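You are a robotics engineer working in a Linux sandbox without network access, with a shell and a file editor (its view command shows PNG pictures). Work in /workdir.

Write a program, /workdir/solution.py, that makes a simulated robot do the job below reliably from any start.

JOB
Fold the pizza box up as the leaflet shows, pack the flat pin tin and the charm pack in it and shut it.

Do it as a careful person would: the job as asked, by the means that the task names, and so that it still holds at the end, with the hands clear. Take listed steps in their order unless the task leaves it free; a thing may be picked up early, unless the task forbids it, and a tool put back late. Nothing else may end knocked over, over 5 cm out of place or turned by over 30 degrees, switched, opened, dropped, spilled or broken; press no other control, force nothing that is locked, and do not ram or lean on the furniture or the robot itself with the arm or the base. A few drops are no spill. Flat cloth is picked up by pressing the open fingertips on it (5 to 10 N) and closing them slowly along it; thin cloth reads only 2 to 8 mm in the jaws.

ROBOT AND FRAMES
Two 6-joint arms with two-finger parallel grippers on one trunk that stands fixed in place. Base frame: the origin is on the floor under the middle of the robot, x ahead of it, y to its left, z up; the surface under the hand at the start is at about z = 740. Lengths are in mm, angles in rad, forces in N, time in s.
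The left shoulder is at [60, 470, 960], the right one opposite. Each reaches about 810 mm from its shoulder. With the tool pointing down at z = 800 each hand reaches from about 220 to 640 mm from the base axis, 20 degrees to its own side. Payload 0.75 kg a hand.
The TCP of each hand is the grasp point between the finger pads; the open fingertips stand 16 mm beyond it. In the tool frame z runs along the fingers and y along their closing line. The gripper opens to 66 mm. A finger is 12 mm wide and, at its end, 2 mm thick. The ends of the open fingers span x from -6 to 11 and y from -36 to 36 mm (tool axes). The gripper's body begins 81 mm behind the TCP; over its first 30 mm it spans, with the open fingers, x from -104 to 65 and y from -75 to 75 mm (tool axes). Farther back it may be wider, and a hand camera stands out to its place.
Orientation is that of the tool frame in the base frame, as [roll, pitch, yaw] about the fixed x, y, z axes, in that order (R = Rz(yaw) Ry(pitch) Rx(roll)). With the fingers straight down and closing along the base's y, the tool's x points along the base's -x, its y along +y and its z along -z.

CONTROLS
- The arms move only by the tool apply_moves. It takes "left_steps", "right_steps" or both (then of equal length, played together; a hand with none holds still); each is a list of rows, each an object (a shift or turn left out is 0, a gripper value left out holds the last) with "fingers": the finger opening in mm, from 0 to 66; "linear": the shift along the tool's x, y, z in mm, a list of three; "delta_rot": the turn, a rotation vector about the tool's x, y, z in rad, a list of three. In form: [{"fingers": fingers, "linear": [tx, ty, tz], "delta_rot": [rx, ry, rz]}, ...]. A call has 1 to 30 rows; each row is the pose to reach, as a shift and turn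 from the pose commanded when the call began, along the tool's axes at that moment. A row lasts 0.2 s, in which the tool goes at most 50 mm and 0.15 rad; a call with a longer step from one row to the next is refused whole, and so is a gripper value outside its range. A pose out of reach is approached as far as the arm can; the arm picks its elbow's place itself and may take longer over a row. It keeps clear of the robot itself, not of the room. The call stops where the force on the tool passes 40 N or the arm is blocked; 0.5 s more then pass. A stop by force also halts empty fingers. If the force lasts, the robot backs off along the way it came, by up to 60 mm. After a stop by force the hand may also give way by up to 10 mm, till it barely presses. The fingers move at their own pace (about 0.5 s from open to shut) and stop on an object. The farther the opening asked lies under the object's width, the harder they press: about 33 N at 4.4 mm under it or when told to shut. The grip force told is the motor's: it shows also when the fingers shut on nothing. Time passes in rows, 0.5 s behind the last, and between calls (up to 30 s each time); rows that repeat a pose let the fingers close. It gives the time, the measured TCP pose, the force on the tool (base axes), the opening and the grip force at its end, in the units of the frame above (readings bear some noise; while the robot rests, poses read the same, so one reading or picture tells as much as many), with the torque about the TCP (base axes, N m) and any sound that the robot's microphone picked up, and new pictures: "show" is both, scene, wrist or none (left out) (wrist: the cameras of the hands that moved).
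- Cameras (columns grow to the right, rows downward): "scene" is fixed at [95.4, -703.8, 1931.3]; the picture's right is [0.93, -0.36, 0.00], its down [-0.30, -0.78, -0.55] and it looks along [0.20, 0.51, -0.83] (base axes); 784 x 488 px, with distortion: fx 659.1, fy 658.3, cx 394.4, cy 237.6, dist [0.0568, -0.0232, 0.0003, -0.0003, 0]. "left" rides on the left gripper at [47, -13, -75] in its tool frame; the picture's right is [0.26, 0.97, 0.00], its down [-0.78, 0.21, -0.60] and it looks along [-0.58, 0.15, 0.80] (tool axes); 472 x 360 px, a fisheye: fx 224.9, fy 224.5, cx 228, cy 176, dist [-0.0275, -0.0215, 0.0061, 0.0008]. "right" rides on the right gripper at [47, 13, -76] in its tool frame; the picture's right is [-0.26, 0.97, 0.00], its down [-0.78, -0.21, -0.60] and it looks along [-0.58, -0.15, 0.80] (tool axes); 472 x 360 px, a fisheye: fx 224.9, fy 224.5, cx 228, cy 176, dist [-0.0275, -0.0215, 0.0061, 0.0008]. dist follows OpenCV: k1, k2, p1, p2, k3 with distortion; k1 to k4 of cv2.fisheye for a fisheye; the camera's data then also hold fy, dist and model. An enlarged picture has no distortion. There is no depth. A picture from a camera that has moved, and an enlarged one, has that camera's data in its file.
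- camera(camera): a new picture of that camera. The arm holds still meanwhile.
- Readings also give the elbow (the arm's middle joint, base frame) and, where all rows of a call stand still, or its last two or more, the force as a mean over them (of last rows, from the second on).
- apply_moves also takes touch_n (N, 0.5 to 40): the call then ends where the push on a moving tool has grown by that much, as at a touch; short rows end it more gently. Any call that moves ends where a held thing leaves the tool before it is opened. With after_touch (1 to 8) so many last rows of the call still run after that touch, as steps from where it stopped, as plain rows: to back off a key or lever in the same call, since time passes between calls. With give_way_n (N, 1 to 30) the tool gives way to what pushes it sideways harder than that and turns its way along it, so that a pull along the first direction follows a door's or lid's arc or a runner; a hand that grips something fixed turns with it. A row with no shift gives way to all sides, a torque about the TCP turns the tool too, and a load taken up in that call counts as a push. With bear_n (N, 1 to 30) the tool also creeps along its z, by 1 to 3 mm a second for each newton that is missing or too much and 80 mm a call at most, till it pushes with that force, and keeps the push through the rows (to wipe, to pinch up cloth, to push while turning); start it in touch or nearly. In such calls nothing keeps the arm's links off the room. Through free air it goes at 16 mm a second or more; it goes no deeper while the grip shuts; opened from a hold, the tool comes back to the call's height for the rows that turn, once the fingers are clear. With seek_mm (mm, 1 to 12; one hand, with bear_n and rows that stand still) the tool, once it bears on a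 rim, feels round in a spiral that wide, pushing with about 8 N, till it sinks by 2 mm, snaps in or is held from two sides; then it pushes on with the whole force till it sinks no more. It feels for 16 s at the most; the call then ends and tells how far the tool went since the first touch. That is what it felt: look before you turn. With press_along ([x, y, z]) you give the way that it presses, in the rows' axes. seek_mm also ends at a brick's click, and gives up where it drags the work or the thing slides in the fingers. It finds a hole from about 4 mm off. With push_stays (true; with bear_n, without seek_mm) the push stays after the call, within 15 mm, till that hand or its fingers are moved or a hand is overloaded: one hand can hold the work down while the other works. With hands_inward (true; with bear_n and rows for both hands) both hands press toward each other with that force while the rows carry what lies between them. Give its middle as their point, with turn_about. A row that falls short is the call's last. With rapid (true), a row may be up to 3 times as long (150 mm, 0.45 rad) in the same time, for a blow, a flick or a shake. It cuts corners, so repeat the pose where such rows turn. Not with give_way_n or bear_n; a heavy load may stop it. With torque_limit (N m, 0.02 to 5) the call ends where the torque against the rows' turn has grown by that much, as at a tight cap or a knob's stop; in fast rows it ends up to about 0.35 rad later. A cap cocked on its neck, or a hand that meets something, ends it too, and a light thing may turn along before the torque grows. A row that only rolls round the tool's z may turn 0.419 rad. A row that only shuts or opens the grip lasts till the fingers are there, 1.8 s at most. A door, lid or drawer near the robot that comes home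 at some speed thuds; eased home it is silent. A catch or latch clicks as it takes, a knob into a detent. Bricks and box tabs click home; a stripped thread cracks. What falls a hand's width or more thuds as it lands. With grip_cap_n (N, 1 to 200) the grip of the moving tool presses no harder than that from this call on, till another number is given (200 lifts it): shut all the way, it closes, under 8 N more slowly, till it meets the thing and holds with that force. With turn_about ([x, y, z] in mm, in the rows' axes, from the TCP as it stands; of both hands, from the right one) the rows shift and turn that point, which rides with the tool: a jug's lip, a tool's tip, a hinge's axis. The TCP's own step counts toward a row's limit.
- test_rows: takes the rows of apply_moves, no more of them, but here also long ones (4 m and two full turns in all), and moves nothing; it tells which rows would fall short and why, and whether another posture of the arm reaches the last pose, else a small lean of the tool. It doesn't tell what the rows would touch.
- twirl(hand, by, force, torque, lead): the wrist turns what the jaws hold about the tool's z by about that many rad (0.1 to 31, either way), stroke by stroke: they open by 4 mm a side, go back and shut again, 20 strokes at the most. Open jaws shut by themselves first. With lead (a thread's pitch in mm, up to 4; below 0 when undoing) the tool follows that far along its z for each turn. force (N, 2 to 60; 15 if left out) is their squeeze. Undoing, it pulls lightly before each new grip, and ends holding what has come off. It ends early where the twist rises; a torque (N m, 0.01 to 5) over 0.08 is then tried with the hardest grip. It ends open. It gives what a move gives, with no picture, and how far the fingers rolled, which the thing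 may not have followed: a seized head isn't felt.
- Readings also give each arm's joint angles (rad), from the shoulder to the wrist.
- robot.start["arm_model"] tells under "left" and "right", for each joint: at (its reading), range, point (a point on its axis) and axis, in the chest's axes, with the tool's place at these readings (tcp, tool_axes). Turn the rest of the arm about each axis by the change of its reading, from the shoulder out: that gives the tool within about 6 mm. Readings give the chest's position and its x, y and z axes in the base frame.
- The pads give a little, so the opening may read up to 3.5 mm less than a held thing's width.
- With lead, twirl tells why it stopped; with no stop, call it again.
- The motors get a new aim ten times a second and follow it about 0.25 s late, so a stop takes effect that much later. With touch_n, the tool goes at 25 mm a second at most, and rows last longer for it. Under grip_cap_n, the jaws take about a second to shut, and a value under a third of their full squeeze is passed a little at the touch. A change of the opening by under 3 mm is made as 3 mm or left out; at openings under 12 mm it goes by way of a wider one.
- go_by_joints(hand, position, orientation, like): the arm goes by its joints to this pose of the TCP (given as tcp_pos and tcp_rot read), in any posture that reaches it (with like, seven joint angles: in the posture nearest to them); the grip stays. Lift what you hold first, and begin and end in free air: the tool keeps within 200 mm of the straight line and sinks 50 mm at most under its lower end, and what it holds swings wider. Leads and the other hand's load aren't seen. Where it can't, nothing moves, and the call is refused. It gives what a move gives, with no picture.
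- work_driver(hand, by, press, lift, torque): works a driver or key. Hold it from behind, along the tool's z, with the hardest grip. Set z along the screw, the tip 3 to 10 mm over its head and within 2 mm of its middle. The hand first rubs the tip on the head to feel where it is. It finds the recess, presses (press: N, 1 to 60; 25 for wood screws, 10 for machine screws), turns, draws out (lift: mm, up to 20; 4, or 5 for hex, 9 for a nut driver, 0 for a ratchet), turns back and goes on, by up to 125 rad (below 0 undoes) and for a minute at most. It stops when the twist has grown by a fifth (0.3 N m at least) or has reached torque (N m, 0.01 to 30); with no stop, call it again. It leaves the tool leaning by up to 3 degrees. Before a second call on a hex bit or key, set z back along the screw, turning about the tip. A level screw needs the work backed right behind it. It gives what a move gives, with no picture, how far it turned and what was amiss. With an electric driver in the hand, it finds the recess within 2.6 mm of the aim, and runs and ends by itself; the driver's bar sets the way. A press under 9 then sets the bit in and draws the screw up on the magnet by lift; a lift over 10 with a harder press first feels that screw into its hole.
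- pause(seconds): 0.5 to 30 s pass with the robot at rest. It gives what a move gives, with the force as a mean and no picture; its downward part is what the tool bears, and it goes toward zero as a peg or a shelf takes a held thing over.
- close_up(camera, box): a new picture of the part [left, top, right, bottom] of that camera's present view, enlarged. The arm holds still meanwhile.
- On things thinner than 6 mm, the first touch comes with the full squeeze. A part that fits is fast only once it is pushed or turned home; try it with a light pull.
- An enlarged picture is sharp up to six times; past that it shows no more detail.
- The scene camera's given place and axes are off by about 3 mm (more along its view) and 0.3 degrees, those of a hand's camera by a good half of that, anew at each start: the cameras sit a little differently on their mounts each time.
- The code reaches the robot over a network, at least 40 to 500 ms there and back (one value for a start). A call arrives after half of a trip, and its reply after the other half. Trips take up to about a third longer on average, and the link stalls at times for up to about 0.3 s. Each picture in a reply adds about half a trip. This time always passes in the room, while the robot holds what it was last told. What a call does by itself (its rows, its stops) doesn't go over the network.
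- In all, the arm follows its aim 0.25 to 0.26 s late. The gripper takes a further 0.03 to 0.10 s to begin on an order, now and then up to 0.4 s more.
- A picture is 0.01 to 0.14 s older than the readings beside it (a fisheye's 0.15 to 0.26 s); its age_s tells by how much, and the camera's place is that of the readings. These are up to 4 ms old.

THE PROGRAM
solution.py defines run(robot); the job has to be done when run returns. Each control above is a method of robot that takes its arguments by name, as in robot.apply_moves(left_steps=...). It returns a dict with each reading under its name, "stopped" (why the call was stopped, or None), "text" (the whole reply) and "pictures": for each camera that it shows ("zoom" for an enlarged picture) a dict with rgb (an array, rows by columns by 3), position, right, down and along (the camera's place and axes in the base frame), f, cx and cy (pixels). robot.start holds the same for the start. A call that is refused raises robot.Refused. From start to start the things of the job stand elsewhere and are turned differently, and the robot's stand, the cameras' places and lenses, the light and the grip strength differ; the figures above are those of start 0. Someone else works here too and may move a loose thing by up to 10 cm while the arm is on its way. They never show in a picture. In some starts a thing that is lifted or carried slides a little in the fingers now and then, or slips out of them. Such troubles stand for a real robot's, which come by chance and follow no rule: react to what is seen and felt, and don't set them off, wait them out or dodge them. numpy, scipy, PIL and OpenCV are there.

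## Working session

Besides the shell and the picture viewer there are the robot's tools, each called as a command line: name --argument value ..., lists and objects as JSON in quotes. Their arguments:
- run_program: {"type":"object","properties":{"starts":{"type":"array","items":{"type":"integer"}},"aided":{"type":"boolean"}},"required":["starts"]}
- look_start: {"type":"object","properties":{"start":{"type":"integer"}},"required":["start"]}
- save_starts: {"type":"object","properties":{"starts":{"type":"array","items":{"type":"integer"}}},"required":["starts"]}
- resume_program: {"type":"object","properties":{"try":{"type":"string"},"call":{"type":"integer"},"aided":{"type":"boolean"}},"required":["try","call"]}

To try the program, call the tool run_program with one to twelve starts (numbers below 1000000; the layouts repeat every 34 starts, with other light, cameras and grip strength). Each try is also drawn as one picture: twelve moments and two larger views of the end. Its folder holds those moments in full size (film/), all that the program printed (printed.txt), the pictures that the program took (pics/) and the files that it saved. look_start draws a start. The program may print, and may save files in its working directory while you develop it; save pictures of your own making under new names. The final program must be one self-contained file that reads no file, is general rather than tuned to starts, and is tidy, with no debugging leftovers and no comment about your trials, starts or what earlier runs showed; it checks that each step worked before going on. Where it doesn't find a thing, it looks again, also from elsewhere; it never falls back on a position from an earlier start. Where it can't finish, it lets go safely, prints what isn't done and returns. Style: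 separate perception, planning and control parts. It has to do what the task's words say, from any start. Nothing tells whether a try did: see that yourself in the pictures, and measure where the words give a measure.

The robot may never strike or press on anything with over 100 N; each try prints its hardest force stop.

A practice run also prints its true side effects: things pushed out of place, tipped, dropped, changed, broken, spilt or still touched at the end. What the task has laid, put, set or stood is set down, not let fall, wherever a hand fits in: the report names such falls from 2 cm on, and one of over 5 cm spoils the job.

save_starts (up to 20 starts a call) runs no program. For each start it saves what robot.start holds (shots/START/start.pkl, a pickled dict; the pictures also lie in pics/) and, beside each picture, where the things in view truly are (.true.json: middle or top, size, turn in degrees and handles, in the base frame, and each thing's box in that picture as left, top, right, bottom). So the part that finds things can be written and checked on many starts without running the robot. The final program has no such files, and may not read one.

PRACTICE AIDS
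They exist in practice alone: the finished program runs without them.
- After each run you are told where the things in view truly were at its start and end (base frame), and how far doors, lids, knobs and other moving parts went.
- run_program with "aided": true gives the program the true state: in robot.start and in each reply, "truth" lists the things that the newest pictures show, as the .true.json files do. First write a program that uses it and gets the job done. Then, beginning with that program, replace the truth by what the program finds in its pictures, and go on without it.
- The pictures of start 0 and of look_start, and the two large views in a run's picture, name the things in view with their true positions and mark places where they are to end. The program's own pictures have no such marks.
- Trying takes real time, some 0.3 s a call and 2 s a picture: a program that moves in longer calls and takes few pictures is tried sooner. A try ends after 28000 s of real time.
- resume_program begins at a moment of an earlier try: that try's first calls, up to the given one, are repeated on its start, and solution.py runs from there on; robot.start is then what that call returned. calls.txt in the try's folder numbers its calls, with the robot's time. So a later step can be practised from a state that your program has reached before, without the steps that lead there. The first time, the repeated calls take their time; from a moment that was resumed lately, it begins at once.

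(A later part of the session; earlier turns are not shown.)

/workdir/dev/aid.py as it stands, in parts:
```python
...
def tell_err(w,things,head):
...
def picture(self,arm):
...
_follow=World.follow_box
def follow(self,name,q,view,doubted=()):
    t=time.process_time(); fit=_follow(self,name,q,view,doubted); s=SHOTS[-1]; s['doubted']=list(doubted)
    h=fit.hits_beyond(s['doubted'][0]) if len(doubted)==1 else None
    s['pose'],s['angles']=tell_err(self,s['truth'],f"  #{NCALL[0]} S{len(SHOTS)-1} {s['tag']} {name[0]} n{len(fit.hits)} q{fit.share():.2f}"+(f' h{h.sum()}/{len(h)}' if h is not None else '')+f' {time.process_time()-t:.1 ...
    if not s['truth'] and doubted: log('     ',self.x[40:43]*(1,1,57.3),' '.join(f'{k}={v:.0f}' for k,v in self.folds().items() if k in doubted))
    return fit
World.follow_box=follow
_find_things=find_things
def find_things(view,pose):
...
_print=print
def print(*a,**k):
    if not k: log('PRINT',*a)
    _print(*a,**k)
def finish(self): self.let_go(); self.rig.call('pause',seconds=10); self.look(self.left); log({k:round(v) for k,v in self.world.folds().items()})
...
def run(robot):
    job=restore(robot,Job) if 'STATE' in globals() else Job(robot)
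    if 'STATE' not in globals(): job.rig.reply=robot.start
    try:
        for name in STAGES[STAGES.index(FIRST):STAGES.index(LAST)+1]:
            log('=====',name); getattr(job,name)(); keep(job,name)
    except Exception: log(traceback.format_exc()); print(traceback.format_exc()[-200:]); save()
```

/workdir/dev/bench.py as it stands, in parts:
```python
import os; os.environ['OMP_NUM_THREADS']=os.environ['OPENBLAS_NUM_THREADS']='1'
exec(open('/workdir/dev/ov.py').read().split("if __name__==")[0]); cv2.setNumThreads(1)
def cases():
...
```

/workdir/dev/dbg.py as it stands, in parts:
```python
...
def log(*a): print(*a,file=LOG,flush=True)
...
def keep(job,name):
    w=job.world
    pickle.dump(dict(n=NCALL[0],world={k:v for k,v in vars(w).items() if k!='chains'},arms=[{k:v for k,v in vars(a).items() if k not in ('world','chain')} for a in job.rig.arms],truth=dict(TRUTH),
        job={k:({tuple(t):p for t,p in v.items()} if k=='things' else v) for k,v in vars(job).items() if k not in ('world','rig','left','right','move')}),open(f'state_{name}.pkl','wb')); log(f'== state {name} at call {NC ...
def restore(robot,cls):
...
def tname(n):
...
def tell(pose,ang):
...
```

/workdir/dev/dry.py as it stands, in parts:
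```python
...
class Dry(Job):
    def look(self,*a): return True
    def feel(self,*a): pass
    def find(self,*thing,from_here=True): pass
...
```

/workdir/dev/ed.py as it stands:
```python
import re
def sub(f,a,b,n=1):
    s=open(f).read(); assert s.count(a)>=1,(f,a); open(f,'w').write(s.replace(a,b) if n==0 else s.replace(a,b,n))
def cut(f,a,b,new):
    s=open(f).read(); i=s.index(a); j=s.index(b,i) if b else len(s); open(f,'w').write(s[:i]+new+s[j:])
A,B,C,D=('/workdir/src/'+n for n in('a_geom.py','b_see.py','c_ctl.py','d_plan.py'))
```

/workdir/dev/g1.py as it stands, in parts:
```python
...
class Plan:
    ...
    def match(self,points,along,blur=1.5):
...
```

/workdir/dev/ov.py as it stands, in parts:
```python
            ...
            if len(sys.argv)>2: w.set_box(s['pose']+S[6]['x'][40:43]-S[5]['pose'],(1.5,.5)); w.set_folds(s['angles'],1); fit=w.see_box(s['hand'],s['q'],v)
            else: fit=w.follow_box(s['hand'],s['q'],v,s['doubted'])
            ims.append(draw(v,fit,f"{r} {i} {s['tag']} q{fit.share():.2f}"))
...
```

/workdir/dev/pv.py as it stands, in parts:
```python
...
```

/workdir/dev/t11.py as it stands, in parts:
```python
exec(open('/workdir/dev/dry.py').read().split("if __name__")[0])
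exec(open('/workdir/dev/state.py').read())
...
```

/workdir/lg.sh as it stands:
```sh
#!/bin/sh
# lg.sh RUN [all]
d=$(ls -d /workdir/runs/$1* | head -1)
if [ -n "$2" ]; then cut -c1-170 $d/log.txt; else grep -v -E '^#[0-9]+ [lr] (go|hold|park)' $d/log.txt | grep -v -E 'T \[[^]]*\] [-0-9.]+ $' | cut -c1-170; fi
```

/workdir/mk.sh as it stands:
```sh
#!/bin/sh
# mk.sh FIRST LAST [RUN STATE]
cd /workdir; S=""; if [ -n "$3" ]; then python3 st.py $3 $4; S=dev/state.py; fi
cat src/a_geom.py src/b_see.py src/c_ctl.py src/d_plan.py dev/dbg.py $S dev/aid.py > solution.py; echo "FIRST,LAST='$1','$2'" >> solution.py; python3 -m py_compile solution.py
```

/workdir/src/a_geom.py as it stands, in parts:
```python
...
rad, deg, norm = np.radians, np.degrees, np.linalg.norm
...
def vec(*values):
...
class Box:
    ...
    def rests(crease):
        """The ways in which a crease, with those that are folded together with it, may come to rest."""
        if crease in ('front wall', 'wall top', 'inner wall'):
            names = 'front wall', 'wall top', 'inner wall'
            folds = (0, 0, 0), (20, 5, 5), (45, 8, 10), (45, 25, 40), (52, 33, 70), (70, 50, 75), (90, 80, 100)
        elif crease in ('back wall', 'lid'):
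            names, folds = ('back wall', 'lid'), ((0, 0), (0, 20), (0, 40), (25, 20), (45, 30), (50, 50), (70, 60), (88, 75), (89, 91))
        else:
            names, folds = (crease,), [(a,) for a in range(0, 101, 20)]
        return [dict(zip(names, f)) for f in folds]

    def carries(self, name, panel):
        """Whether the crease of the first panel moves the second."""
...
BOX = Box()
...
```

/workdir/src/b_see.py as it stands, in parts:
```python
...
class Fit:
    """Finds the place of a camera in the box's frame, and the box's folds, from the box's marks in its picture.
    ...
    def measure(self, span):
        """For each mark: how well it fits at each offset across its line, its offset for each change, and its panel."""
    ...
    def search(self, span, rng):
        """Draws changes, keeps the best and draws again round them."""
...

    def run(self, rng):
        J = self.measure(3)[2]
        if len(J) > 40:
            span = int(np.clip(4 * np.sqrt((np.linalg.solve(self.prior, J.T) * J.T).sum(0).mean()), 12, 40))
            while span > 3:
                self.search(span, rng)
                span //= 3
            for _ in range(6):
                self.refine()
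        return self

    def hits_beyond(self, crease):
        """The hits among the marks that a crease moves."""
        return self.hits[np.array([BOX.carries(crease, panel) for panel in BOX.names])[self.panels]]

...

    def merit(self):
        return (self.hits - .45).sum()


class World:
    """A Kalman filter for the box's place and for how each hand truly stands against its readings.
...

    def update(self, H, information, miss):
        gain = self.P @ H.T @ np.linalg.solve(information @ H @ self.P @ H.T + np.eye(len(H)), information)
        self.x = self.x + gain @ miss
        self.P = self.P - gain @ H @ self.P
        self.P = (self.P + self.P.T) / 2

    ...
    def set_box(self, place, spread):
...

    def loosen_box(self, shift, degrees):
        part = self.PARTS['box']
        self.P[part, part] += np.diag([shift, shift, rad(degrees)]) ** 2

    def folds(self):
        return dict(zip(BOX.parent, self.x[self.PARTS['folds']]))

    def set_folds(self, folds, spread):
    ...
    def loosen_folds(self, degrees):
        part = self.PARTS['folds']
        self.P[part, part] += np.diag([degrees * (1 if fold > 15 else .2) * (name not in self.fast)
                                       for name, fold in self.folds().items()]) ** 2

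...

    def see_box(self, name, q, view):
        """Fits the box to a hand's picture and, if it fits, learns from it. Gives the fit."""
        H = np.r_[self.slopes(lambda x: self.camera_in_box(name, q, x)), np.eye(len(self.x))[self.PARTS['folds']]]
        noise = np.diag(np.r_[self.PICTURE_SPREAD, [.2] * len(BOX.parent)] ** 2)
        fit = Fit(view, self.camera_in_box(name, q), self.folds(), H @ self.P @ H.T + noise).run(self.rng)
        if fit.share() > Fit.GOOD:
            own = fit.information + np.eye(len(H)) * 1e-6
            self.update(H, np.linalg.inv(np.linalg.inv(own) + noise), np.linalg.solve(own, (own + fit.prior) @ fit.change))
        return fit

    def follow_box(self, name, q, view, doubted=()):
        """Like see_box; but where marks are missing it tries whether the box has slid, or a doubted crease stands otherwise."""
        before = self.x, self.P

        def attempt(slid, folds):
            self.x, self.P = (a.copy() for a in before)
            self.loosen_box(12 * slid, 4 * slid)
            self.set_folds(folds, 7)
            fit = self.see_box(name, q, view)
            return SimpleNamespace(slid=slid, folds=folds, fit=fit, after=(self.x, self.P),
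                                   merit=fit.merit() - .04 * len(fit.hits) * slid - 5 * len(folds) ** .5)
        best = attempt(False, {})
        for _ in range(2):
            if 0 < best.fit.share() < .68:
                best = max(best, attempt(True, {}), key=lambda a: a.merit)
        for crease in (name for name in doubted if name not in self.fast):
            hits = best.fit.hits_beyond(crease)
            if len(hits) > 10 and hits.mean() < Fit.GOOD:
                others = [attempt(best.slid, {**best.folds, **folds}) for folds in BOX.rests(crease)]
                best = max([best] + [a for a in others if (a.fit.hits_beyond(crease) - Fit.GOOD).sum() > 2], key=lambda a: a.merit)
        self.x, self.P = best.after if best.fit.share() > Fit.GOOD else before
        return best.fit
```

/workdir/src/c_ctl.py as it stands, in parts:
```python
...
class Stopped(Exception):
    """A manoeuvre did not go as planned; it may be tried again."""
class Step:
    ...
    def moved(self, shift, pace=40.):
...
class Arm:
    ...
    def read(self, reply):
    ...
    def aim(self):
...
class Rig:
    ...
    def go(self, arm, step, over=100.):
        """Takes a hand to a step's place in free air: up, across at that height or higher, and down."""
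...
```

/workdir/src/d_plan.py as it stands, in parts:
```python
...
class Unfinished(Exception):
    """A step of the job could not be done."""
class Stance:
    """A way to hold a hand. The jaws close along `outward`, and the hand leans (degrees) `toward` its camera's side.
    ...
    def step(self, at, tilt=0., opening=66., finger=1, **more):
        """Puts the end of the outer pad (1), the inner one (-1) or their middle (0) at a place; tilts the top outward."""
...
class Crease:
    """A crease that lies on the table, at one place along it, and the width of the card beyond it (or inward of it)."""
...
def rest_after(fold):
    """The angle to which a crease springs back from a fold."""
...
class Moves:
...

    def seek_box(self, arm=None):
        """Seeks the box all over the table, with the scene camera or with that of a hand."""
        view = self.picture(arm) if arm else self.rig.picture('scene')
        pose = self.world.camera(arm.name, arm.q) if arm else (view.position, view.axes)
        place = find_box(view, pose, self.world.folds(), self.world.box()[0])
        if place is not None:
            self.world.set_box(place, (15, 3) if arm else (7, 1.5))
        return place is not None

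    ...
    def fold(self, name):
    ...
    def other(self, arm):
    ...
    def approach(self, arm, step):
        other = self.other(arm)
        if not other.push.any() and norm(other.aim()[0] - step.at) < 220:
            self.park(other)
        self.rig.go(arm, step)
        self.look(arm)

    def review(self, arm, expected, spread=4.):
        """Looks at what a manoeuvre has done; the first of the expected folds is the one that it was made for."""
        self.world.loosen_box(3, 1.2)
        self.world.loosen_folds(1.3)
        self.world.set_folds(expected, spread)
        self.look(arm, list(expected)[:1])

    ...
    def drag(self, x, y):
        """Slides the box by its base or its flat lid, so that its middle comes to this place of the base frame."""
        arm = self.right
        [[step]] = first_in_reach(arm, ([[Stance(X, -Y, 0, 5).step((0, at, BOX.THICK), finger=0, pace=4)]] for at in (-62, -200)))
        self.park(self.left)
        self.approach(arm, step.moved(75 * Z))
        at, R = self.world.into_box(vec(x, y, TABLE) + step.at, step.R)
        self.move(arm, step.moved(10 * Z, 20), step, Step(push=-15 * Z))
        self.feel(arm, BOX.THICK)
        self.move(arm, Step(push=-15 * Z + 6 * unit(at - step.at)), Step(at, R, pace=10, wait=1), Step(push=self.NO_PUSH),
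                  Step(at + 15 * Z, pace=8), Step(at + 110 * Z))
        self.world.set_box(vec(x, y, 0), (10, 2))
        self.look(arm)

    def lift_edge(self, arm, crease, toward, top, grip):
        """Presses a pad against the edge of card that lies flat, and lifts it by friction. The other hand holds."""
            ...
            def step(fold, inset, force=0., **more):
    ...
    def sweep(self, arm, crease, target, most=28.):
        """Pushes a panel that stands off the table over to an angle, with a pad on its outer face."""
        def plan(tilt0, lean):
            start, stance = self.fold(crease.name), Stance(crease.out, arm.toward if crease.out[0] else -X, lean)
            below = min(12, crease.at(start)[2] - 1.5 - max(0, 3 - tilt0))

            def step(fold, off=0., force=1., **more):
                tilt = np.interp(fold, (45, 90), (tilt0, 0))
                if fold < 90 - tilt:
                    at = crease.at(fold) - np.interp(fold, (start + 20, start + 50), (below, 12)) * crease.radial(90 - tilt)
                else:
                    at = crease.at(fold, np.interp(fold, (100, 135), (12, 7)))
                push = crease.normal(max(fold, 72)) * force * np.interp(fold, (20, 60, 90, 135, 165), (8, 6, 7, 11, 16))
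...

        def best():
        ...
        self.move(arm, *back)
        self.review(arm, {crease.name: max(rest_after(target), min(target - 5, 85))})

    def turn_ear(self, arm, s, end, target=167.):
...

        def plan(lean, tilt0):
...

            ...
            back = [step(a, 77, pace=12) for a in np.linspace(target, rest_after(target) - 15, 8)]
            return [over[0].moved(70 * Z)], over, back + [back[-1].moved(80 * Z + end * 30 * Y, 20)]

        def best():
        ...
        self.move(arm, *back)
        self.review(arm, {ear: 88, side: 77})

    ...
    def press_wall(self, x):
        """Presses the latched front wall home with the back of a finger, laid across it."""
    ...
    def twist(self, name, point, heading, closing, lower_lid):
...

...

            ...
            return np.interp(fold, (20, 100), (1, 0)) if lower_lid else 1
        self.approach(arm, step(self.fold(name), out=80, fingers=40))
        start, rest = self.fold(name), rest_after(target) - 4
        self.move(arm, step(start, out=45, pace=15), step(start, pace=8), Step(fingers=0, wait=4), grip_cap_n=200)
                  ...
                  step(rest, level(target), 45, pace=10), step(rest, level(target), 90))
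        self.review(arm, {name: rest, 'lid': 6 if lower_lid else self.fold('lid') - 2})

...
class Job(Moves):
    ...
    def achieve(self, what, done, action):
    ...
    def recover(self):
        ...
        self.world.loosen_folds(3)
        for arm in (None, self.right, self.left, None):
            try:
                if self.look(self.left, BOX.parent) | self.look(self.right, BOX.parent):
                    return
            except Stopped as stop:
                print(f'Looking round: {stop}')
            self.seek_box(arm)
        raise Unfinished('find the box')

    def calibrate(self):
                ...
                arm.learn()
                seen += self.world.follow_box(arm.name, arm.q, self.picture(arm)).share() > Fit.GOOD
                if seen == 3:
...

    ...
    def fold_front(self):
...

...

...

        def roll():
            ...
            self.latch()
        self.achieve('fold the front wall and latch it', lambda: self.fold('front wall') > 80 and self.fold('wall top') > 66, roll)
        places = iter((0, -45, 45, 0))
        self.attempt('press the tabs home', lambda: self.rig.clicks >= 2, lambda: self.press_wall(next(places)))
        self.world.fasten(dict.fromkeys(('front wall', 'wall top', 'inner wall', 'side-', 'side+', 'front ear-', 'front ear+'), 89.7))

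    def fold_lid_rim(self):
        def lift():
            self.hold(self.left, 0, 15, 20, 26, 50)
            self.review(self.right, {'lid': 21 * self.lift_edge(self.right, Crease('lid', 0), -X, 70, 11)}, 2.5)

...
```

```bash
cd /workdir && python3 - <<'EOF'
exec(open('/workdir/dev/ed.py').read())
sub(B,"""    def run(self, rng):
        J = self.measure(3)[2]
""","""    def run(self, rng, scatter):
        self.change = scatter * rng.multivariate_normal(self.change, np.linalg.inv(self.prior))
        J = self.measure(3)[2]
""")
sub(B,"def see_box(self, name, q, view):","def see_box(self, name, q, view, scatter=0.):"); sub(B,".run(self.rng)",".run(self.rng, scatter)")
cut(B,"    def hits_beyond","    def merit",'''    def share(self, crease='base'):
        """The share of all marks, or of those that a crease moves, that lie on edges; none if too few are in sight to tell."""
        hits = self.hits[np.array([BOX.carries(crease, panel) for panel in BOX.names])[self.panels]]
        return max(hits.mean(), .01) if len(hits) > 10 and len(self.hits) > 60 else 0.

    def confirms(self, *creases):
        return all(self.share(crease) > self.GOOD for crease in ('base', *creases))

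''')
sub(B,"        if fit.share() > Fit.GOOD:","        if fit.confirms():")
cut(B,"    def follow_box",None,'''    def follow_box(self, name, q, view, expected=(), spread=4., doubted=()):
        """Fits the box with the expected folds. Where marks are missing, tries whether it has slid or a doubted crease stands otherwise."""
        before = self.state()

        def attempt(slid, folds=None):
            self.restore(before)
            self.loosen_box(slid, slid / 3)
            self.loosen_folds(5 if folds else 0)
            self.set_folds(folds or dict(expected), 7 if folds else spread)
            fit = self.see_box(name, q, view, .6 * (slid > 0))
            return SimpleNamespace(slid=slid, folds=folds or {}, fit=fit, after=self.state(),
                                   merit=fit.merit() - slid / 400 * len(fit.hits) - 6 * bool(folds))
        best = plain = attempt(0)
        for slid, enough in ((5, .64), (5, .58), (12, .55), (12, .52), (12, .5)):
            if 0 < best.fit.share() < enough:
                best = max(best, attempt(slid), key=lambda a: a.merit)
        for crease in (name for name in doubted if name not in self.fast):
            if 0 < best.fit.share(crease) < Fit.GOOD:
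                others = [attempt(best.slid, {**best.folds, **folds}) for folds in BOX.rests(crease)]
                best = max([best] + [a for a in others if a.fit.share(crease) > best.fit.share(crease) + .1], key=lambda a: a.merit)
        self.restore((best if best.fit.confirms() else plain).after)
        best.fit.as_expected = not best.folds
        return best.fit
''')
sub(B,"    def update(self, H",'''    def state(self):
        return self.x.copy(), self.P.copy()

    def restore(self, state):
        self.x, self.P = (a.copy() for a in state)

    def update(self, H''')
cut(B,"    def loosen_box","    def folds",'''    def loosen_box(self, shift, degrees, about=(0, 0)):
        part, swing = self.PARTS['box'], vec(about[1], -about[0], 1) * rad(degrees)
        self.P[part, part] += np.diag([shift, shift, 0]) ** 2 + np.outer(swing, swing)

''')
sub(B,"degrees * (1 if fold > 15 else .2)","degrees * (1 if abs(fold) > 3 else .2)")
sub(A,"[(a,) for a in range(0, 101, 20)]","[(a,) for a in range(-5, 96, 20)]")
cut(D,"    def look(self","    def seek_box",'''    def look(self, arm, **doubts):
        """Follows the box with a hand's camera, and gives the fit."""
        self.world.loosen_box(1, .4)
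        self.world.loosen_folds(.7)
        return self.world.follow_box(arm.name, arm.q, self.picture(arm), **doubts)

    def stand_back(self, arm, x=0., back=25., height=135.):
        """Takes a hand to where its camera has a wide view of the work."""
        y = np.clip(arm.aim()[0][1] + back * arm.toward[1], -330, 270)
        self.rig.go(arm, Stance(X, arm.toward, 12).step((x, y, height), finger=0))

    def review(self, arm, expected, spread=4.):
        """Looks at what a manoeuvre has done, and again from elsewhere if the first of the expected folds is not confirmed."""
        world, holder, made, looks = self.world, self.other(arm), list(expected)[:1], []
        world.loosen_box(*((2, 2, holder.aim()[0]) if holder.push.any() else (3, 1.2)))
        world.loosen_folds(1.3)
        before = world.state()
        for place in (None, (-45, 30, 150), (35, 30, 175)):
            if place:
                world.restore(before)
                self.stand_back(arm, *place)
            fit = self.look(arm, expected=expected, spread=spread, doubted=made)
            if fit.confirms(*made) and (fit.as_expected or place):
                return
            looks.append((fit.share() + fit.share(*made), fit.share(), world.state()))
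        _, share, state = max(looks, key=lambda look: look[0])
        world.restore(state)
        if share < Fit.GOOD - .05:
            raise Stopped('the box does not look as it should')

''')
cut(D,"    def review(self, arm, expected, spread=4.):\n        \"\"\"Looks at what a manoeuvre has done; the","    def feel","")
sub(D,"""        self.rig.go(arm, step)
        self.look(arm)
""","""        self.rig.go(arm, step)
        if 0 < self.look(arm).share() < Fit.CHANCE and not other.push.any():
            raise Stopped('the box is not where it was')
""")
sub(D,"""        self.world.set_box(vec(x, y, 0), (10, 2))
        self.look(arm)""","""        self.world.set_box(vec(x, y, 0), (7, 1.5))
        self.review(arm, {})""")
sub(D,"""        self.review(arm, {crease.name: max(rest_after(target), min(target - 5, 85))})""","""        self.stand_back(arm)
        splayed = {ear: -8 for ear, side in BOX.parent.items() if side == crease.name and self.fold(ear) < 10}
        self.review(arm, {crease.name: max(rest_after(target), min(target - 5, 84)), **splayed})""")
sub(D,"return [over[0].moved(70 * Z)], over,","return [over[0].moved(70 * Z + s * 22 * X)], over,")
sub(D,"        self.review(arm, {ear: 88, side: 77})","        self.stand_back(arm, back=0)\n        self.review(arm, {ear: 87, side: 74})")
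sub(D,"        self.approach(arm, step(self.fold(name), out=80, fingers=40))\n","        self.rig.go(arm, step(self.fold(name), out=80, fingers=40))\n")
sub(D,"        self.review(arm, {name: rest, 'lid'","        self.stand_back(arm)\n        self.review(arm, {name: rest, 'lid'")
sub(D,"""            self.review(self.right, {'lid': 21 * self.lift_edge(self.right, Crease('lid', 0), -X, 70, 11)}, 2.5)""","""            kept = self.lift_edge(self.right, Crease('lid', 0), -X, 70, 11)
            self.stand_back(self.right, height=150)
            self.review(self.right, {'lid': 21 * kept})""")
cut(D,"        for arm in (None, self.right, self.left, None):","        raise Unfinished('find the box')","""        for arm in (None, self.right, self.left, None):
            if any([self.look(hand, doubted=BOX.parent).confirms() for hand in self.rig.arms]):
                return
            self.seek_box(arm)
""")
sub(D,"self.picture(arm)).share() > Fit.GOOD","self.picture(arm)).confirms()")
cut(D,"        self.achieve('fold the front wall and latch it'","        self.world.fasten","""
        def latched():
            return self.fold('front wall') > 80 and self.fold('wall top') > 66
        places = iter((0, -45, 45) * 2)
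        self.attempt('fold the front wall and latch it', lambda: latched() and self.rig.clicks >= 2,
                     lambda: self.press_wall(next(places)) if latched() else roll(), 6)
        if not latched():
            raise Unfinished('fold the front wall and latch it')
""")
cut('dev/aid.py',"def follow(self","_find_things=",'''BAD=[0]
def follow(self,name,q,view,**kw):
    t=time.process_time(); fit=_follow(self,name,q,view,**kw); s=SHOTS[-1]; s['kw']=kw; d=list(kw.get('doubted',()))
    s['pose'],s['angles']=tell_err(self,s['truth'],f"  #{NCALL[0]} S{len(SHOTS)-1} {s['tag']} {name[0]} n{len(fit.hits)} q{fit.share():.2f}"+(f' h{fit.share(d[0]):.2f}' if len(d)==1 else '')+('' if fit.as_expected else ' ALT'))
    F=self.folds()
    if not s['truth'] and d: log('     ',self.x[40:43]*(1,1,57.3),' '.join(f'{k}={v:.0f}' for k,v in F.items() if k in d or k in kw.get('expected',())))
    if s['angles']:
        BAD[0]=BAD[0]+1 if any(abs(F[k]-v)>22 and tname(k) in s['truth'] for k,v in s['angles'].items()) else 0
        assert BAD[0]<6,'lost'
    return fit
World.follow_box=follow
''')
sub('dev/aid.py',"    if not k: log('PRINT',*a)\n    _print(*a,**k)","    if not k: log('PRINT',*a); PRINTS.append(a); assert len(PRINTS)!=7,'troubles'\n    _print(*(a if k else [str(a[0])[:110]]),**k)\nPRINTS=[]")
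sub('dev/aid.py',"print(traceback.format_exc()[-200:])","_print(traceback.format_exc()[-70:])")
sub('dev/ov.py',"v,s['doubted'])","v,**s.get('kw',{}))")
sub('dev/dry.py',"def look(self,*a): return True","def look(self,arm,expected=(),**k): self.world.set_folds(dict(expected),1); return SimpleNamespace(share=lambda *a:1,confirms=lambda *a:1,as_expected=1)")
EOF
./mk.sh calibrate finish; python3 dev/dry.py
```

```text
{'rows': 2342.0, ('sweep', 'right'): 0.73, ('stand_back', 'left'): 0.72, ('sweep', 'left'): 0.73}
```

run_program --starts '[2,6]' --aided true

```text
start 2: the program ran to its end; ended at 411 s after 204 calls; force stops 1, the hardest at 40 N; side effects: swap box is still touched; picture: runs/087_start2/film.png
truly, at the start (base frame, mm): pizza box middle [390.0, -90.0, 741.0], turned -180.0 degrees; flat pin tin middle [387.0, 286.0, 756.0], turned 161.0 degrees; pizza box inside top [390.0, -92.0, 743.0], turned -180.0 degrees; charm pack middle [363.0, 196.0, 756.0], turned 170.0 degrees; pizza box right side middle [274.0, -90.0, 741.0], turned to 0.0 degrees (shut 90.0, open 0.0); pizza box back wall middle [390.0, -212.0, 741.0], turned to -0.0 degrees (shut 90.0, open 0.0); pizza box right back ear middle [274.0, -211.0, 741.0], turned to 0.0 degrees (shut 90.0, open 0.0); notions board middle [375.0, 241.0, 744.0], turned 165.0 degrees; pizza box front wall middle [390.0, 31.0, 741.0], turned to -0.0 degrees (shut 90.0, open 0.0); pizza box inner wall middle [390.0, 86.0, 741.0], turned to 0.0 degrees (shut 90.0, open 0.0); pizza box right front ear middle [274.0, 32.0, 741.0], turned to -0.0 degrees (shut 90.0, open 0.0); pizza box left side middle [506.0, -90.0, 741.0], turned to 0.0 degrees (shut 90.0, open 0.0); pizza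 box wall top middle [390.0, 59.0, 741.0], turned to -0.0 degrees (shut 90.0, open 0.0); pizza box left back ear middle [506.0, -211.0, 741.0], turned to 0.0 degrees (shut 90.0, open 0.0); pizza box left front ear middle [506.0, 32.0, 741.0], turned to -0.0 degrees (shut 90.0, open 0.0); pizza box lid middle [390.0, -328.0, 741.0], turned to 0.0 degrees (shut 90.0, open 0.0)
truly, at the end (base frame, mm): pizza box middle [399.0, -106.0, 741.0], turned 178.0 degrees; flat pin tin middle [387.0, 286.0, 756.0], turned 161.0 degrees; pizza box inside top [399.0, -108.0, 743.0], turned 178.0 degrees; charm pack middle [363.0, 196.0, 756.0], turned 170.0 degrees; pizza box back wall middle [394.0, -227.0, 742.0], turned to 1.2 degrees (shut 90.0, open 0.0); pizza box right back ear middle [329.0, -199.0, 768.0], turned to 85.3 degrees (shut 90.0, open 0.0); pizza box left back ear middle [466.0, -204.0, 772.0], turned to 86.3 degrees (shut 90.0, open 0.0); pizza box left front ear middle [472.0, -16.0, 773.0], turned to 89.2 degrees (shut 90.0, open 0.0); pizza box right side middle [306.0, -102.0, 766.0], turned to 85.7 degrees (shut 90.0, open 0.0); pizza box left side middle [496.0, -110.0, 765.0], turned to 75.3 degrees (shut 90.0, open 0.0); pizza box inner wall middle [404.0, 18.0, 813.0], turned to 1.2 degrees (shut 90.0, open 0.0); pizza box wall top middle [404.0, 18.0, 785.0], turned to 33.7 degrees (shut 90.0, open 0.0); pizza box front wall middle [403.0, 4.0, 762.0], turned to 55.2 degrees (shut 90.0, open 0.0); pizza box right front ear middle [339.0, -9.0, 768.0], turned to 86.1 degrees (shut 90.0, open 0.0); pizza box lid middle [389.0, -343.0, 742.0], turned to -1.4 degrees (shut 90.0, open 0.0); pizza box left lid wing middle [495.0, -351.0, 742.0], turned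 to 1.3 degrees (shut 90.0, open 0.0)
truly, parts that move: pizza box right side turns from 90 (shut) to 0 (open) degrees: 0 at the start, 0 to 148 on the way, 85.7 at the end; pizza box back wall turns from 90 (shut) to 0 (open) degrees: -0 at the start, -0.1 to 9.8 on the way, 1.2 at the end; pizza box right back ear turns from 90 (shut) to 0 (open) degrees: 0 at the start, -26.5 to 160 on the way, 85.3 at the end; pizza box front wall turns from 90 (shut) to 0 (open) degrees: -0 at the start, -0 to 97.8 on the way, 55.2 at the end; pizza box inner wall turns from 90 (shut) to 0 (open) degrees: 0 at the start, 0 to 9.2 on the way, 1.2 at the end; pizza box right front ear turns from 90 (shut) to 0 (open) degrees: -0 at the start, -26.3 to 162.5 on the way, 86.1 at the end; pizza box left side turns from 90 (shut) to 0 (open) degrees: 0 at the start, 0 to 144.6 on the way, 75.3 at the end; pizza box wall top turns from 90 (shut) to 0 (open) degrees: -0 at the start, -0 to 62 on the way, 33.7 at the end
Trying again to fold the front wall and latch it: stopped in row 13 (left hand): the force on the tool passed 
w
    assert BAD[0]<6,'lost'
           ^^^^^^^^
AssertionError: lost

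start 6: the program ran to its end; ended at 351 s after 203 calls; force stops 1, the hardest at 40 N; side effects: none; picture: runs/087_start6/film.png
truly, at the start (base frame, mm): pizza box middle [390.0, -90.0, 741.0], turned -180.0 degrees; flat pin tin middle [320.0, 224.0, 756.0], turned -109.0 degrees; pizza box inside top [390.0, -92.0, 743.0], turned -180.0 degrees; charm pack middle [410.0, 200.0, 756.0], turned -100.0 degrees; pizza box right side middle [274.0, -90.0, 741.0], turned to 0.0 degrees (shut 90.0, open 0.0); pizza box back wall middle [390.0, -212.0, 741.0], turned to -0.0 degrees (shut 90.0, open 0.0); pizza box right back ear middle [274.0, -211.0, 741.0], turned to 0.0 degrees (shut 90.0, open 0.0); pizza box front wall middle [390.0, 31.0, 741.0], turned to -0.0 degrees (shut 90.0, open 0.0); notions board middle [365.0, 212.0, 744.0], turned -105.0 degrees; pizza box right front ear middle [274.0, 32.0, 741.0], turned to -0.0 degrees (shut 90.0, open 0.0); pizza box left side middle [506.0, -90.0, 741.0], turned to 0.0 degrees (shut 90.0, open 0.0); pizza box wall top middle [390.0, 59.0, 741.0], turned to -0.0 degrees (shut 90.0, open 0.0); pizza box inner wall middle [390.0, 86.0, 741.0], turned to 0.0 degrees (shut 90.0, open 0.0); pizza box left back ear middle [506.0, -211.0, 741.0], turned to 0.0 degrees (shut 90.0, open 0.0); pizza box left front ear middle [506.0, 32.0, 741.0], turned to -0.0 degrees (shut 90.0, open 0.0); pizza box lid middle [390.0, -328.0, 741.0], turned to 0.0 degrees (shut 90.0, open 0.0)
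truly, at the end (base frame, mm): pizza box middle [405.0, -108.0, 741.0], turned 177.0 degrees; flat pin tin middle [320.0, 224.0, 756.0], turned -109.0 degrees; pizza box inside top [405.0, -109.0, 743.0], turned 177.0 degrees; charm pack middle [410.0, 200.0, 756.0], turned -100.0 degrees; pizza box inner wall middle [413.0, 46.0, 783.0], turned to 7.4 degrees (shut 90.0, open 0.0); pizza box left front ear middle [476.0, -15.0, 770.0], turned to 84.5 degrees (shut 90.0, open 0.0); pizza box lid middle [392.0, -344.0, 742.0], turned to -0.8 degrees (shut 90.0, open 0.0); pizza box wall top middle [412.0, 38.0, 757.0], turned to 51.5 degrees (shut 90.0, open 0.0); pizza box front wall middle [411.0, 13.0, 748.0], turned to 14.7 degrees (shut 90.0, open 0.0); pizza box lid flap middle [386.0, -456.0, 742.0], turned to 0.1 degrees (shut 90.0, open 0.0); pizza box right lid wing middle [286.0, -342.0, 742.0], turned to 1.4 degrees (shut 90.0, open 0.0); pizza box right front ear middle [344.0, -8.0, 770.0], turned to 84.3 degrees (shut 90.0, open 0.0); pizza box left lid wing middle [498.0, -353.0, 742.0], turned to 1.2 degrees (shut 90.0, open 0.0); pizza box left side middle [500.0, -113.0, 766.0], turned to 81.4 degrees (shut 90.0, open 0.0); pizza box back wall middle [398.0, -229.0, 742.0], turned to 0.7 degrees (shut 90.0, open 0.0); pizza box right back ear middle [332.0, -200.0, 770.0], turned to 84.0 degrees (shut 90.0, open 0.0)
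truly, parts that move: pizza box right side turns from 90 (shut) to 0 (open) degrees: 0 at the start, 0 to 145.5 on the way, 81.4 at the end; pizza box back wall turns from 90 (shut) to 0 (open) degrees: -0 at the start, -0.4 to 9.2 on the way, 0.7 at the end; pizza box right back ear turns from 90 (shut) to 0 (open) degrees: 0 at the start, -18.7 to 160.5 on the way, 84 at the end; pizza box front wall turns from 90 (shut) to 0 (open) degrees: -0 at the start, -0.1 to 91.9 on the way, 14.7 at the end; pizza box right front ear turns from 90 (shut) to 0 (open) degrees: -0 at the start, -18.5 to 160.2 on the way, 84.3 at the end; pizza box left side turns from 90 (shut) to 0 (open) degrees: 0 at the start, 0 to 143.5 on the way, 81.4 at the end; pizza box wall top turns from 90 (shut) to 0 (open) degrees: -0 at the start, -0 to 96.4 on the way, 51.5 at the end; pizza box inner wall turns from 90 (shut) to 0 (open) degrees: 0 at the start, 0 to 21.6 on the way, 7.4 at the end
Trying again to fold the front wall and latch it: stopped in row 18 (left hand): the force on the tool passed 
w
    assert BAD[0]<6,'lost'
           ^^^^^^^^
AssertionError: lost
```

```bash
cd /workdir; cat > sm.sh <<'EOF'
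#!/bin/sh
# sm.sh RUN : notable lines
for d in /workdir/runs/$1*; do echo "## $(basename $d)"; python3 - $d/log.txt <<'PY'
import sys,re
for l in open(sys.argv[1]):
    l=l.rstrip(); m=re.search(r' q([\d.]+)(?: h([\d.]+))?',l); e=re.search(r'E \[([^]]*)\]',l)
    if m:
        E=[abs(float(x)) for x in e[1].split()] if e else [0,0,0]
        big=[x for x in re.findall(r'[a-z][a-z ]+[+-]?=-?\d+\([+-]\d+\)',l) if abs(int(x[x.index('(')+1:-1]))>5]
        if float(m[1])<.55 or (m[2] and float(m[2])<.53) or max(E[:2])>3.5 or E[2]>1.2 or 'ALT' in l or (big and m[2]): print((l[:e.end()] if e else l),*big)
    elif l.startswith(('PRINT','{','<run','Assert')) or re.match(r'\w+Error',l): print(l[:230 if l[0]=='{' else 150])
    elif l.startswith('== state'): last=l
print(last)
PY
done
EOF
chmod +x sm.sh; ./sm.sh 087
```

```text
## 087_start2
  #156 S34 lift l n280 q0.64 h0.38 T [ 397. -107.] -2.5 E [-0.3  0.2  0.1] side-=85(-7)
  #159 S35 lift l n415 q0.62 h0.65 T [ 397. -107.] -2.5 E [1.  1.9 0.1] side-=85(-6)
PRINT Trying again to fold the front wall and latch it: stopped in row 13 (left hand): the force on the tool passed its limit at 40 N (the readings ar
  #187 S40 recover l n353 q0.63 ALT T [ 399. -107.] -2.3 E [0.1 3.1 0.2] front ear-=86(-53) front wall=55(-13) wall top=34(-9) inner wall=1(+39)
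  #189 S41 recover r n535 q0.74 ALT T [ 399. -107.] -2.3 E [0.6 0.8 0.2] front ear-=86(+6) front wall=55(-16) wall top=34(-7) inner wall=1(+40) wing-=1(+101)
  #201 S44 sweep l n431 q0.62 h0.76 T [ 399. -106.] -2.5 E [-0.3  0.8  0.3] front wall=55(-15) wall top=34(-8) inner wall=1(+39)
AssertionError: lost
== state fold_ears at call 139 clock 272.5
## 087_start6
  #152 S33 lift l n274 q0.73 h0.76 T [ 399. -108.] -2.4 E [ 0.8 -0.7 -0.2] side-=81(-8)
PRINT Trying again to fold the front wall and latch it: stopped in row 18 (left hand): the force on the tool passed its limit at 40 N (the readings ar
  #188 S40 recover l n431 q0.64 ALT T [ 404. -107.] -2.8 E [-0.5  1.8  0.1] front ear-=84(-53) front wall=51(+6) inner wall=8(+57)
  #190 S41 recover r n562 q0.73 ALT T [ 404. -107.] -2.8 E [ 0.2  2.5 -0.2] front ear-=84(-53) front wall=51(+31) wall top=38(+41) inner wall=8(+95)
  #197 S43 press_wall l n299 q0.68 h0.50 T [ 405. -108.] -3.0 E [-1.3  1.5  0.2] front ear-=84(-47) front wall=15(+75) wall top=52(+39) inner wall=7(+83)
  #200 S44 press_wall l n459 q0.75 h0.49 ALT T [ 405. -108.] -3.1 E [-0.5  2.5 -0.3] front ear-=84(-44) wall top=52(-47)
  #203 S45 press_wall l n428 q0.71 h0.37 T [ 405. -108.] -3.1 E [1.  1.5 0.3] front ear-=84(-47) front wall=15(+75) wall top=52(+39) inner wall=7(+83)
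AssertionError: lost
== state fold_ears at call 135 clock 222.4
```

```bash
cd /workdir && for s in 2 6; do ./lg.sh 087_start$s all | grep -m1 -B16 -A4 PRINT | cut -c1-150; done; grep -h -E '^#[0-9]+ l (roll_over|latch)' runs/08[0-4]*/log.txt | cut -c1-100 | head -30; python3 dev/ov.py "[('087_start2',(40,41)),('087_start6',(40,45))]" true
```

```text
#160 l go [-20. 270. 150.] err [ 1.1 -1.8  3. ] F [11. -8. -1.] o 66.1
#161 r go [  0. -66.  78.] err [-3.9 -1.9 -1.2] F [-5. -3.  4.] o 19.8
  #163 S36 hold r n187 q0.64 T [ 397. -107.] -2.6 E [-1.   1.5  0.3] 
#164 r hold [  0. -66.   3.] err [ 0.2  0.2 -0.3] F [-9. -6. 27.] o 19.8
#165 l go [116.  60. 108.] err [-1.9  0.4 -2.2] F [-15.  13.   0.] o 66.1
  #167 S37 sweep l n244 q0.66 T [ 398. -106.] -2.5 E [-1.5  0.9  0. ] 
#168 l sweep [92. 60. 39.] err [-2.  -3.2  1.7] F [ 22. -15.  -8.] o 66.1
#169 l sweep [111.  60. 103.] err [ 1.2 -1.2  5. ] F [ 1. -0. -6.] o 66.1
#170 l go [ -0.  85. 135.] err [-0.2 -0.8 -0. ] F [-14.  20.  -3.] o 66.1
  #172 S38 sweep l n351 q0.69 h0.87 T [ 397. -105.] -1.8 E [0.1 0.4 0.3] side+=84(+1)
#173 l go [ 45. 218.  66.] err [-1.3  1.3 -1.7] F [ 1. -2.  4.] o 0.0
  #175 S39 roll_over l n192 q0.67 T [ 397. -105.] -1.9 E [-0.8 -1.   0.3] 
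#177 l roll_over [-10.  93.  93.] err [1.7 0.6 0.1] F [-7. 11.  3.] o 8.4
#178 l roll_over [-10.  78.  50.] err [-0.6 -5.3  8.7] F [-1.  0. 20.] o 27.0
  !#179 stopped in row 13 (left hand): the force on the tool passed its limit  |  row 13 (left hand): the force on the tool passed its limit at 40 N (
#179 l roll_over [-6. 68. 59.] err [0. 0. 0.] F [ 3. -7.  5.] o 30.4
PRINT Trying again to fold the front wall and latch it: stopped in row 13 (left hand): the force on the tool passed its limit at 40 N (the readings ar
#180 l let_go [-6. 68. 59.] err [ 0.7  0.3 -0.8] F [-0.  1.  7.] o 38.4
#181 l go [-20. 270. 150.] err [3.  0.1 0.8] F [ 0. -0. -7.] o 66.1
#183 r let_go [  0. -66.   3.] err [0.9 1.5 0.5] F [-2. -2.  5.] o 27.7
#184 r go [ -20. -270.  150.] err [2.9 1.1 1. ] F [11.  3. -2.] o 65.7
#161 l sweep [-92.  60.  39.] err [1.  0.6 0.6] F [-16.  20.   4.] o 65.9
#162 l sweep [-111.   60.  103.] err [ 0.9 -0.8  2.3] F [-0.  2. -7.] o 65.9
#163 l go [ -0.  85. 135.] err [-1.  -2.5 -0.6] F [-16.  20.  -3.] o 65.9
  #165 S36 sweep l n340 q0.80 h0.85 T [ 402. -106.] -2.5 E [ 0.8  1.6 -0.1] 
#166 l go [126.  60. 103.] err [-0.3  1.9 -0.5] F [-17.  14.   2.] o 65.9
  #168 S37 sweep l n244 q0.82 T [ 402. -106.] -2.5 E [ 0.8  1.  -0.2] 
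#169 l sweep [92. 60. 39.] err [-3.9 -1.9  2.7] F [ 8. -3. -6.] o 65.9
#170 l sweep [111.  60. 103.] err [ 0.1 -0.4  5.2] F [-2.  0. -7.] o 65.9
#171 l go [ -0.  85. 135.] err [ 0.8 -1.4 -0.9] F [-16.  19.  -2.] o 65.9
  #173 S38 sweep l n338 q0.83 h0.90 T [ 400. -105.] -1.6 E [-0.4  1.9 -0. ] side+=82(-0)
#174 l go [-65. 218.  65.] err [-1.9  2.7 -1.1] F [ 2. -2.  4.] o 0.0
  #176 S39 roll_over l n325 q0.67 T [ 400. -105.] -1.7 E [ 0.9 -1.5  0.4] 
#178 l roll_over [-10.  93.  93.] err [ 1.1  0.3 -0.1] F [-8. 12.  3.] o 7.8
#179 l roll_over [-10.  78.  50.] err [-1.9 -3.3  7.8] F [-3.  2. 18.] o 25.8
  !#180 stopped in row 18 (left hand): the force on the tool passed its limit  |  row 18 (left hand): the force on the tool passed its limit at 40 N (
#180 l roll_over [-5. 67. 54.] err [0. 0. 0.] F [  5. -11.   5.] o 31.2
PRINT Trying again to fold the front wall and latch it: stopped in row 18 (left hand): the force on the tool passed its limit at 40 N (the readings ar
#181 l let_go [-5. 67. 54.] err [ 0.9 -0.2 -1. ] F [ 5. -9.  9.] o 38.9
#182 l go [-20. 270. 150.] err [-2.4  1.  -0.7] F [ 3. -3. -6.] o 65.9
#184 r let_go [  1. -66.   3.] err [1.  1.  0.3] F [-9. -7.  8.] o 28.2
#185 r go [ -20. -270.  150.] err [ 1.2 -0.   0.3] F [12.  3. -2.] o 65.9
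#158 l roll_over [-10.  92.  94.] err [1.1 1.5 0.2] F [-8. 12.  4.] o 9.4
#161 l roll_over [-10.  72.  19.] err [ 1.7 -2.5  3.1] F [ 5. -8.  7.] o 27.1
#164 l latch [-10.  98.  17.] err [-1.6 -1.6 -2.4] F [  8. -18.  -4.] o 8.4
#165 l latch [-10. 109.  77.] err [0.3 0.1 1.6] F [ 1. -2. -6.] o 30.0
#165 l roll_over [-10.  92.  94.] err [ 1.2 -0.8 -1.2] F [-9. 13.  5.] o 9.5
#167 l roll_over [-10.  72.  19.] err [ 3.8 -1.4  6.6] F [ 3. -6.  9.] o 28.1
#171 l latch [-10.  98.  17.] err [-1.1 -1.7 -1.6] F [  7. -20.  -4.] o 8.2
#172 l latch [-10. 109.  77.] err [1.3 1.9 0.3] F [ 0.  0. -8.] o 30.4
#191 l roll_over [-10.  59.  44.] err [-0.4  2.2  2.2] F [-12.  24.  12.] o 45.7
#192 l roll_over [-10.  83.  14.] err [  1.1 -12.8  30.2] F [-4. -2. 19.] o 36.6
#206 l roll_over [-10.  59.  57.] err [-1.2  2.9 -5. ] F [-6. 14.  7.] o 49.6
#207 l roll_over [-10.  83.  14.] err [ 0.9 -2.  10.3] F [ 0. -5.  8.] o 18.0
#211 l latch [-10.  98.  17.] err [-2.4 -3.2  0.5] F [  6. -18.  -2.] o 29.1
#212 l latch [-10.  98.  17.] err [ 0.8 -3.5  7.1] F [  6. -16.   2.] o 28.9
#213 l latch [-10.  98.  17.] err [ 1.6 -3.1  9. ] F [  4. -13.   3.] o 30.4
#215 l latch [-10. 109.  77.] err [ 1.2  2.  -3.5] F [ 0.  2. -8.] o 32.3
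#234 l roll_over [-10.  60.  48.] err [-1.   1.9 -0.1] F [-7. 16.  8.] o 44.5
#235 l roll_over [-10.  93.  14.] err [  1.9 -11.7  31.6] F [-2. -6. 19.] o 24.7
#165 l roll_over [-10.  92.  94.] err [2.4 0.1 0.8] F [-10.  12.   4.] o 9.5
#167 l roll_over [-10.  72.  19.] err [ 0.5 -2.8  0.6] F [  4. -11.   5.] o 26.6
#170 l latch [-10.  98.  17.] err [ 0.6 -1.6  0.8] F [  8. -20.  -4.] o 8.2
#171 l latch [-10. 109.  77.] err [ 1.5 -0.9  4.5] F [  6. -13.  -6.] o 29.8
#171 l roll_over [-10.  92.  94.] err [ 3.4 -0.4  1.9] F [-8. 12.  3.] o 10.4
#174 l roll_over [-10.  72.  19.] err [-0.6 -1.9 -0.6] F [ 3. -4.  1.] o 27.9
#177 l latch [-10.  98.  17.] err [-3.   0.9 -6.8] F [  7. -20.  -7.] o 8.3
#178 l latch [-10. 109.  77.] err [ 0.  -3.6  2.2] F [-0.  0. -7.] o 30.6
#198 l roll_over [-10.  59.  43.] err [1.1 1.1 3.3] F [-5.  9. 11.] o 44.9
#199 l roll_over [-10.  84.  14.] err [  2.5 -10.2  30.4] F [-2. -3. 18.] o 30.4
#215 l roll_over [-10.  58.  50.] err [ 0.2  2.2 -2.3] F [-6. 14.  8.] o 46.8
#217 l roll_over [-10.  84.  14.] err [ 0.5 -0.8  5.9] F [-4. 10. -0.] o 16.5
```

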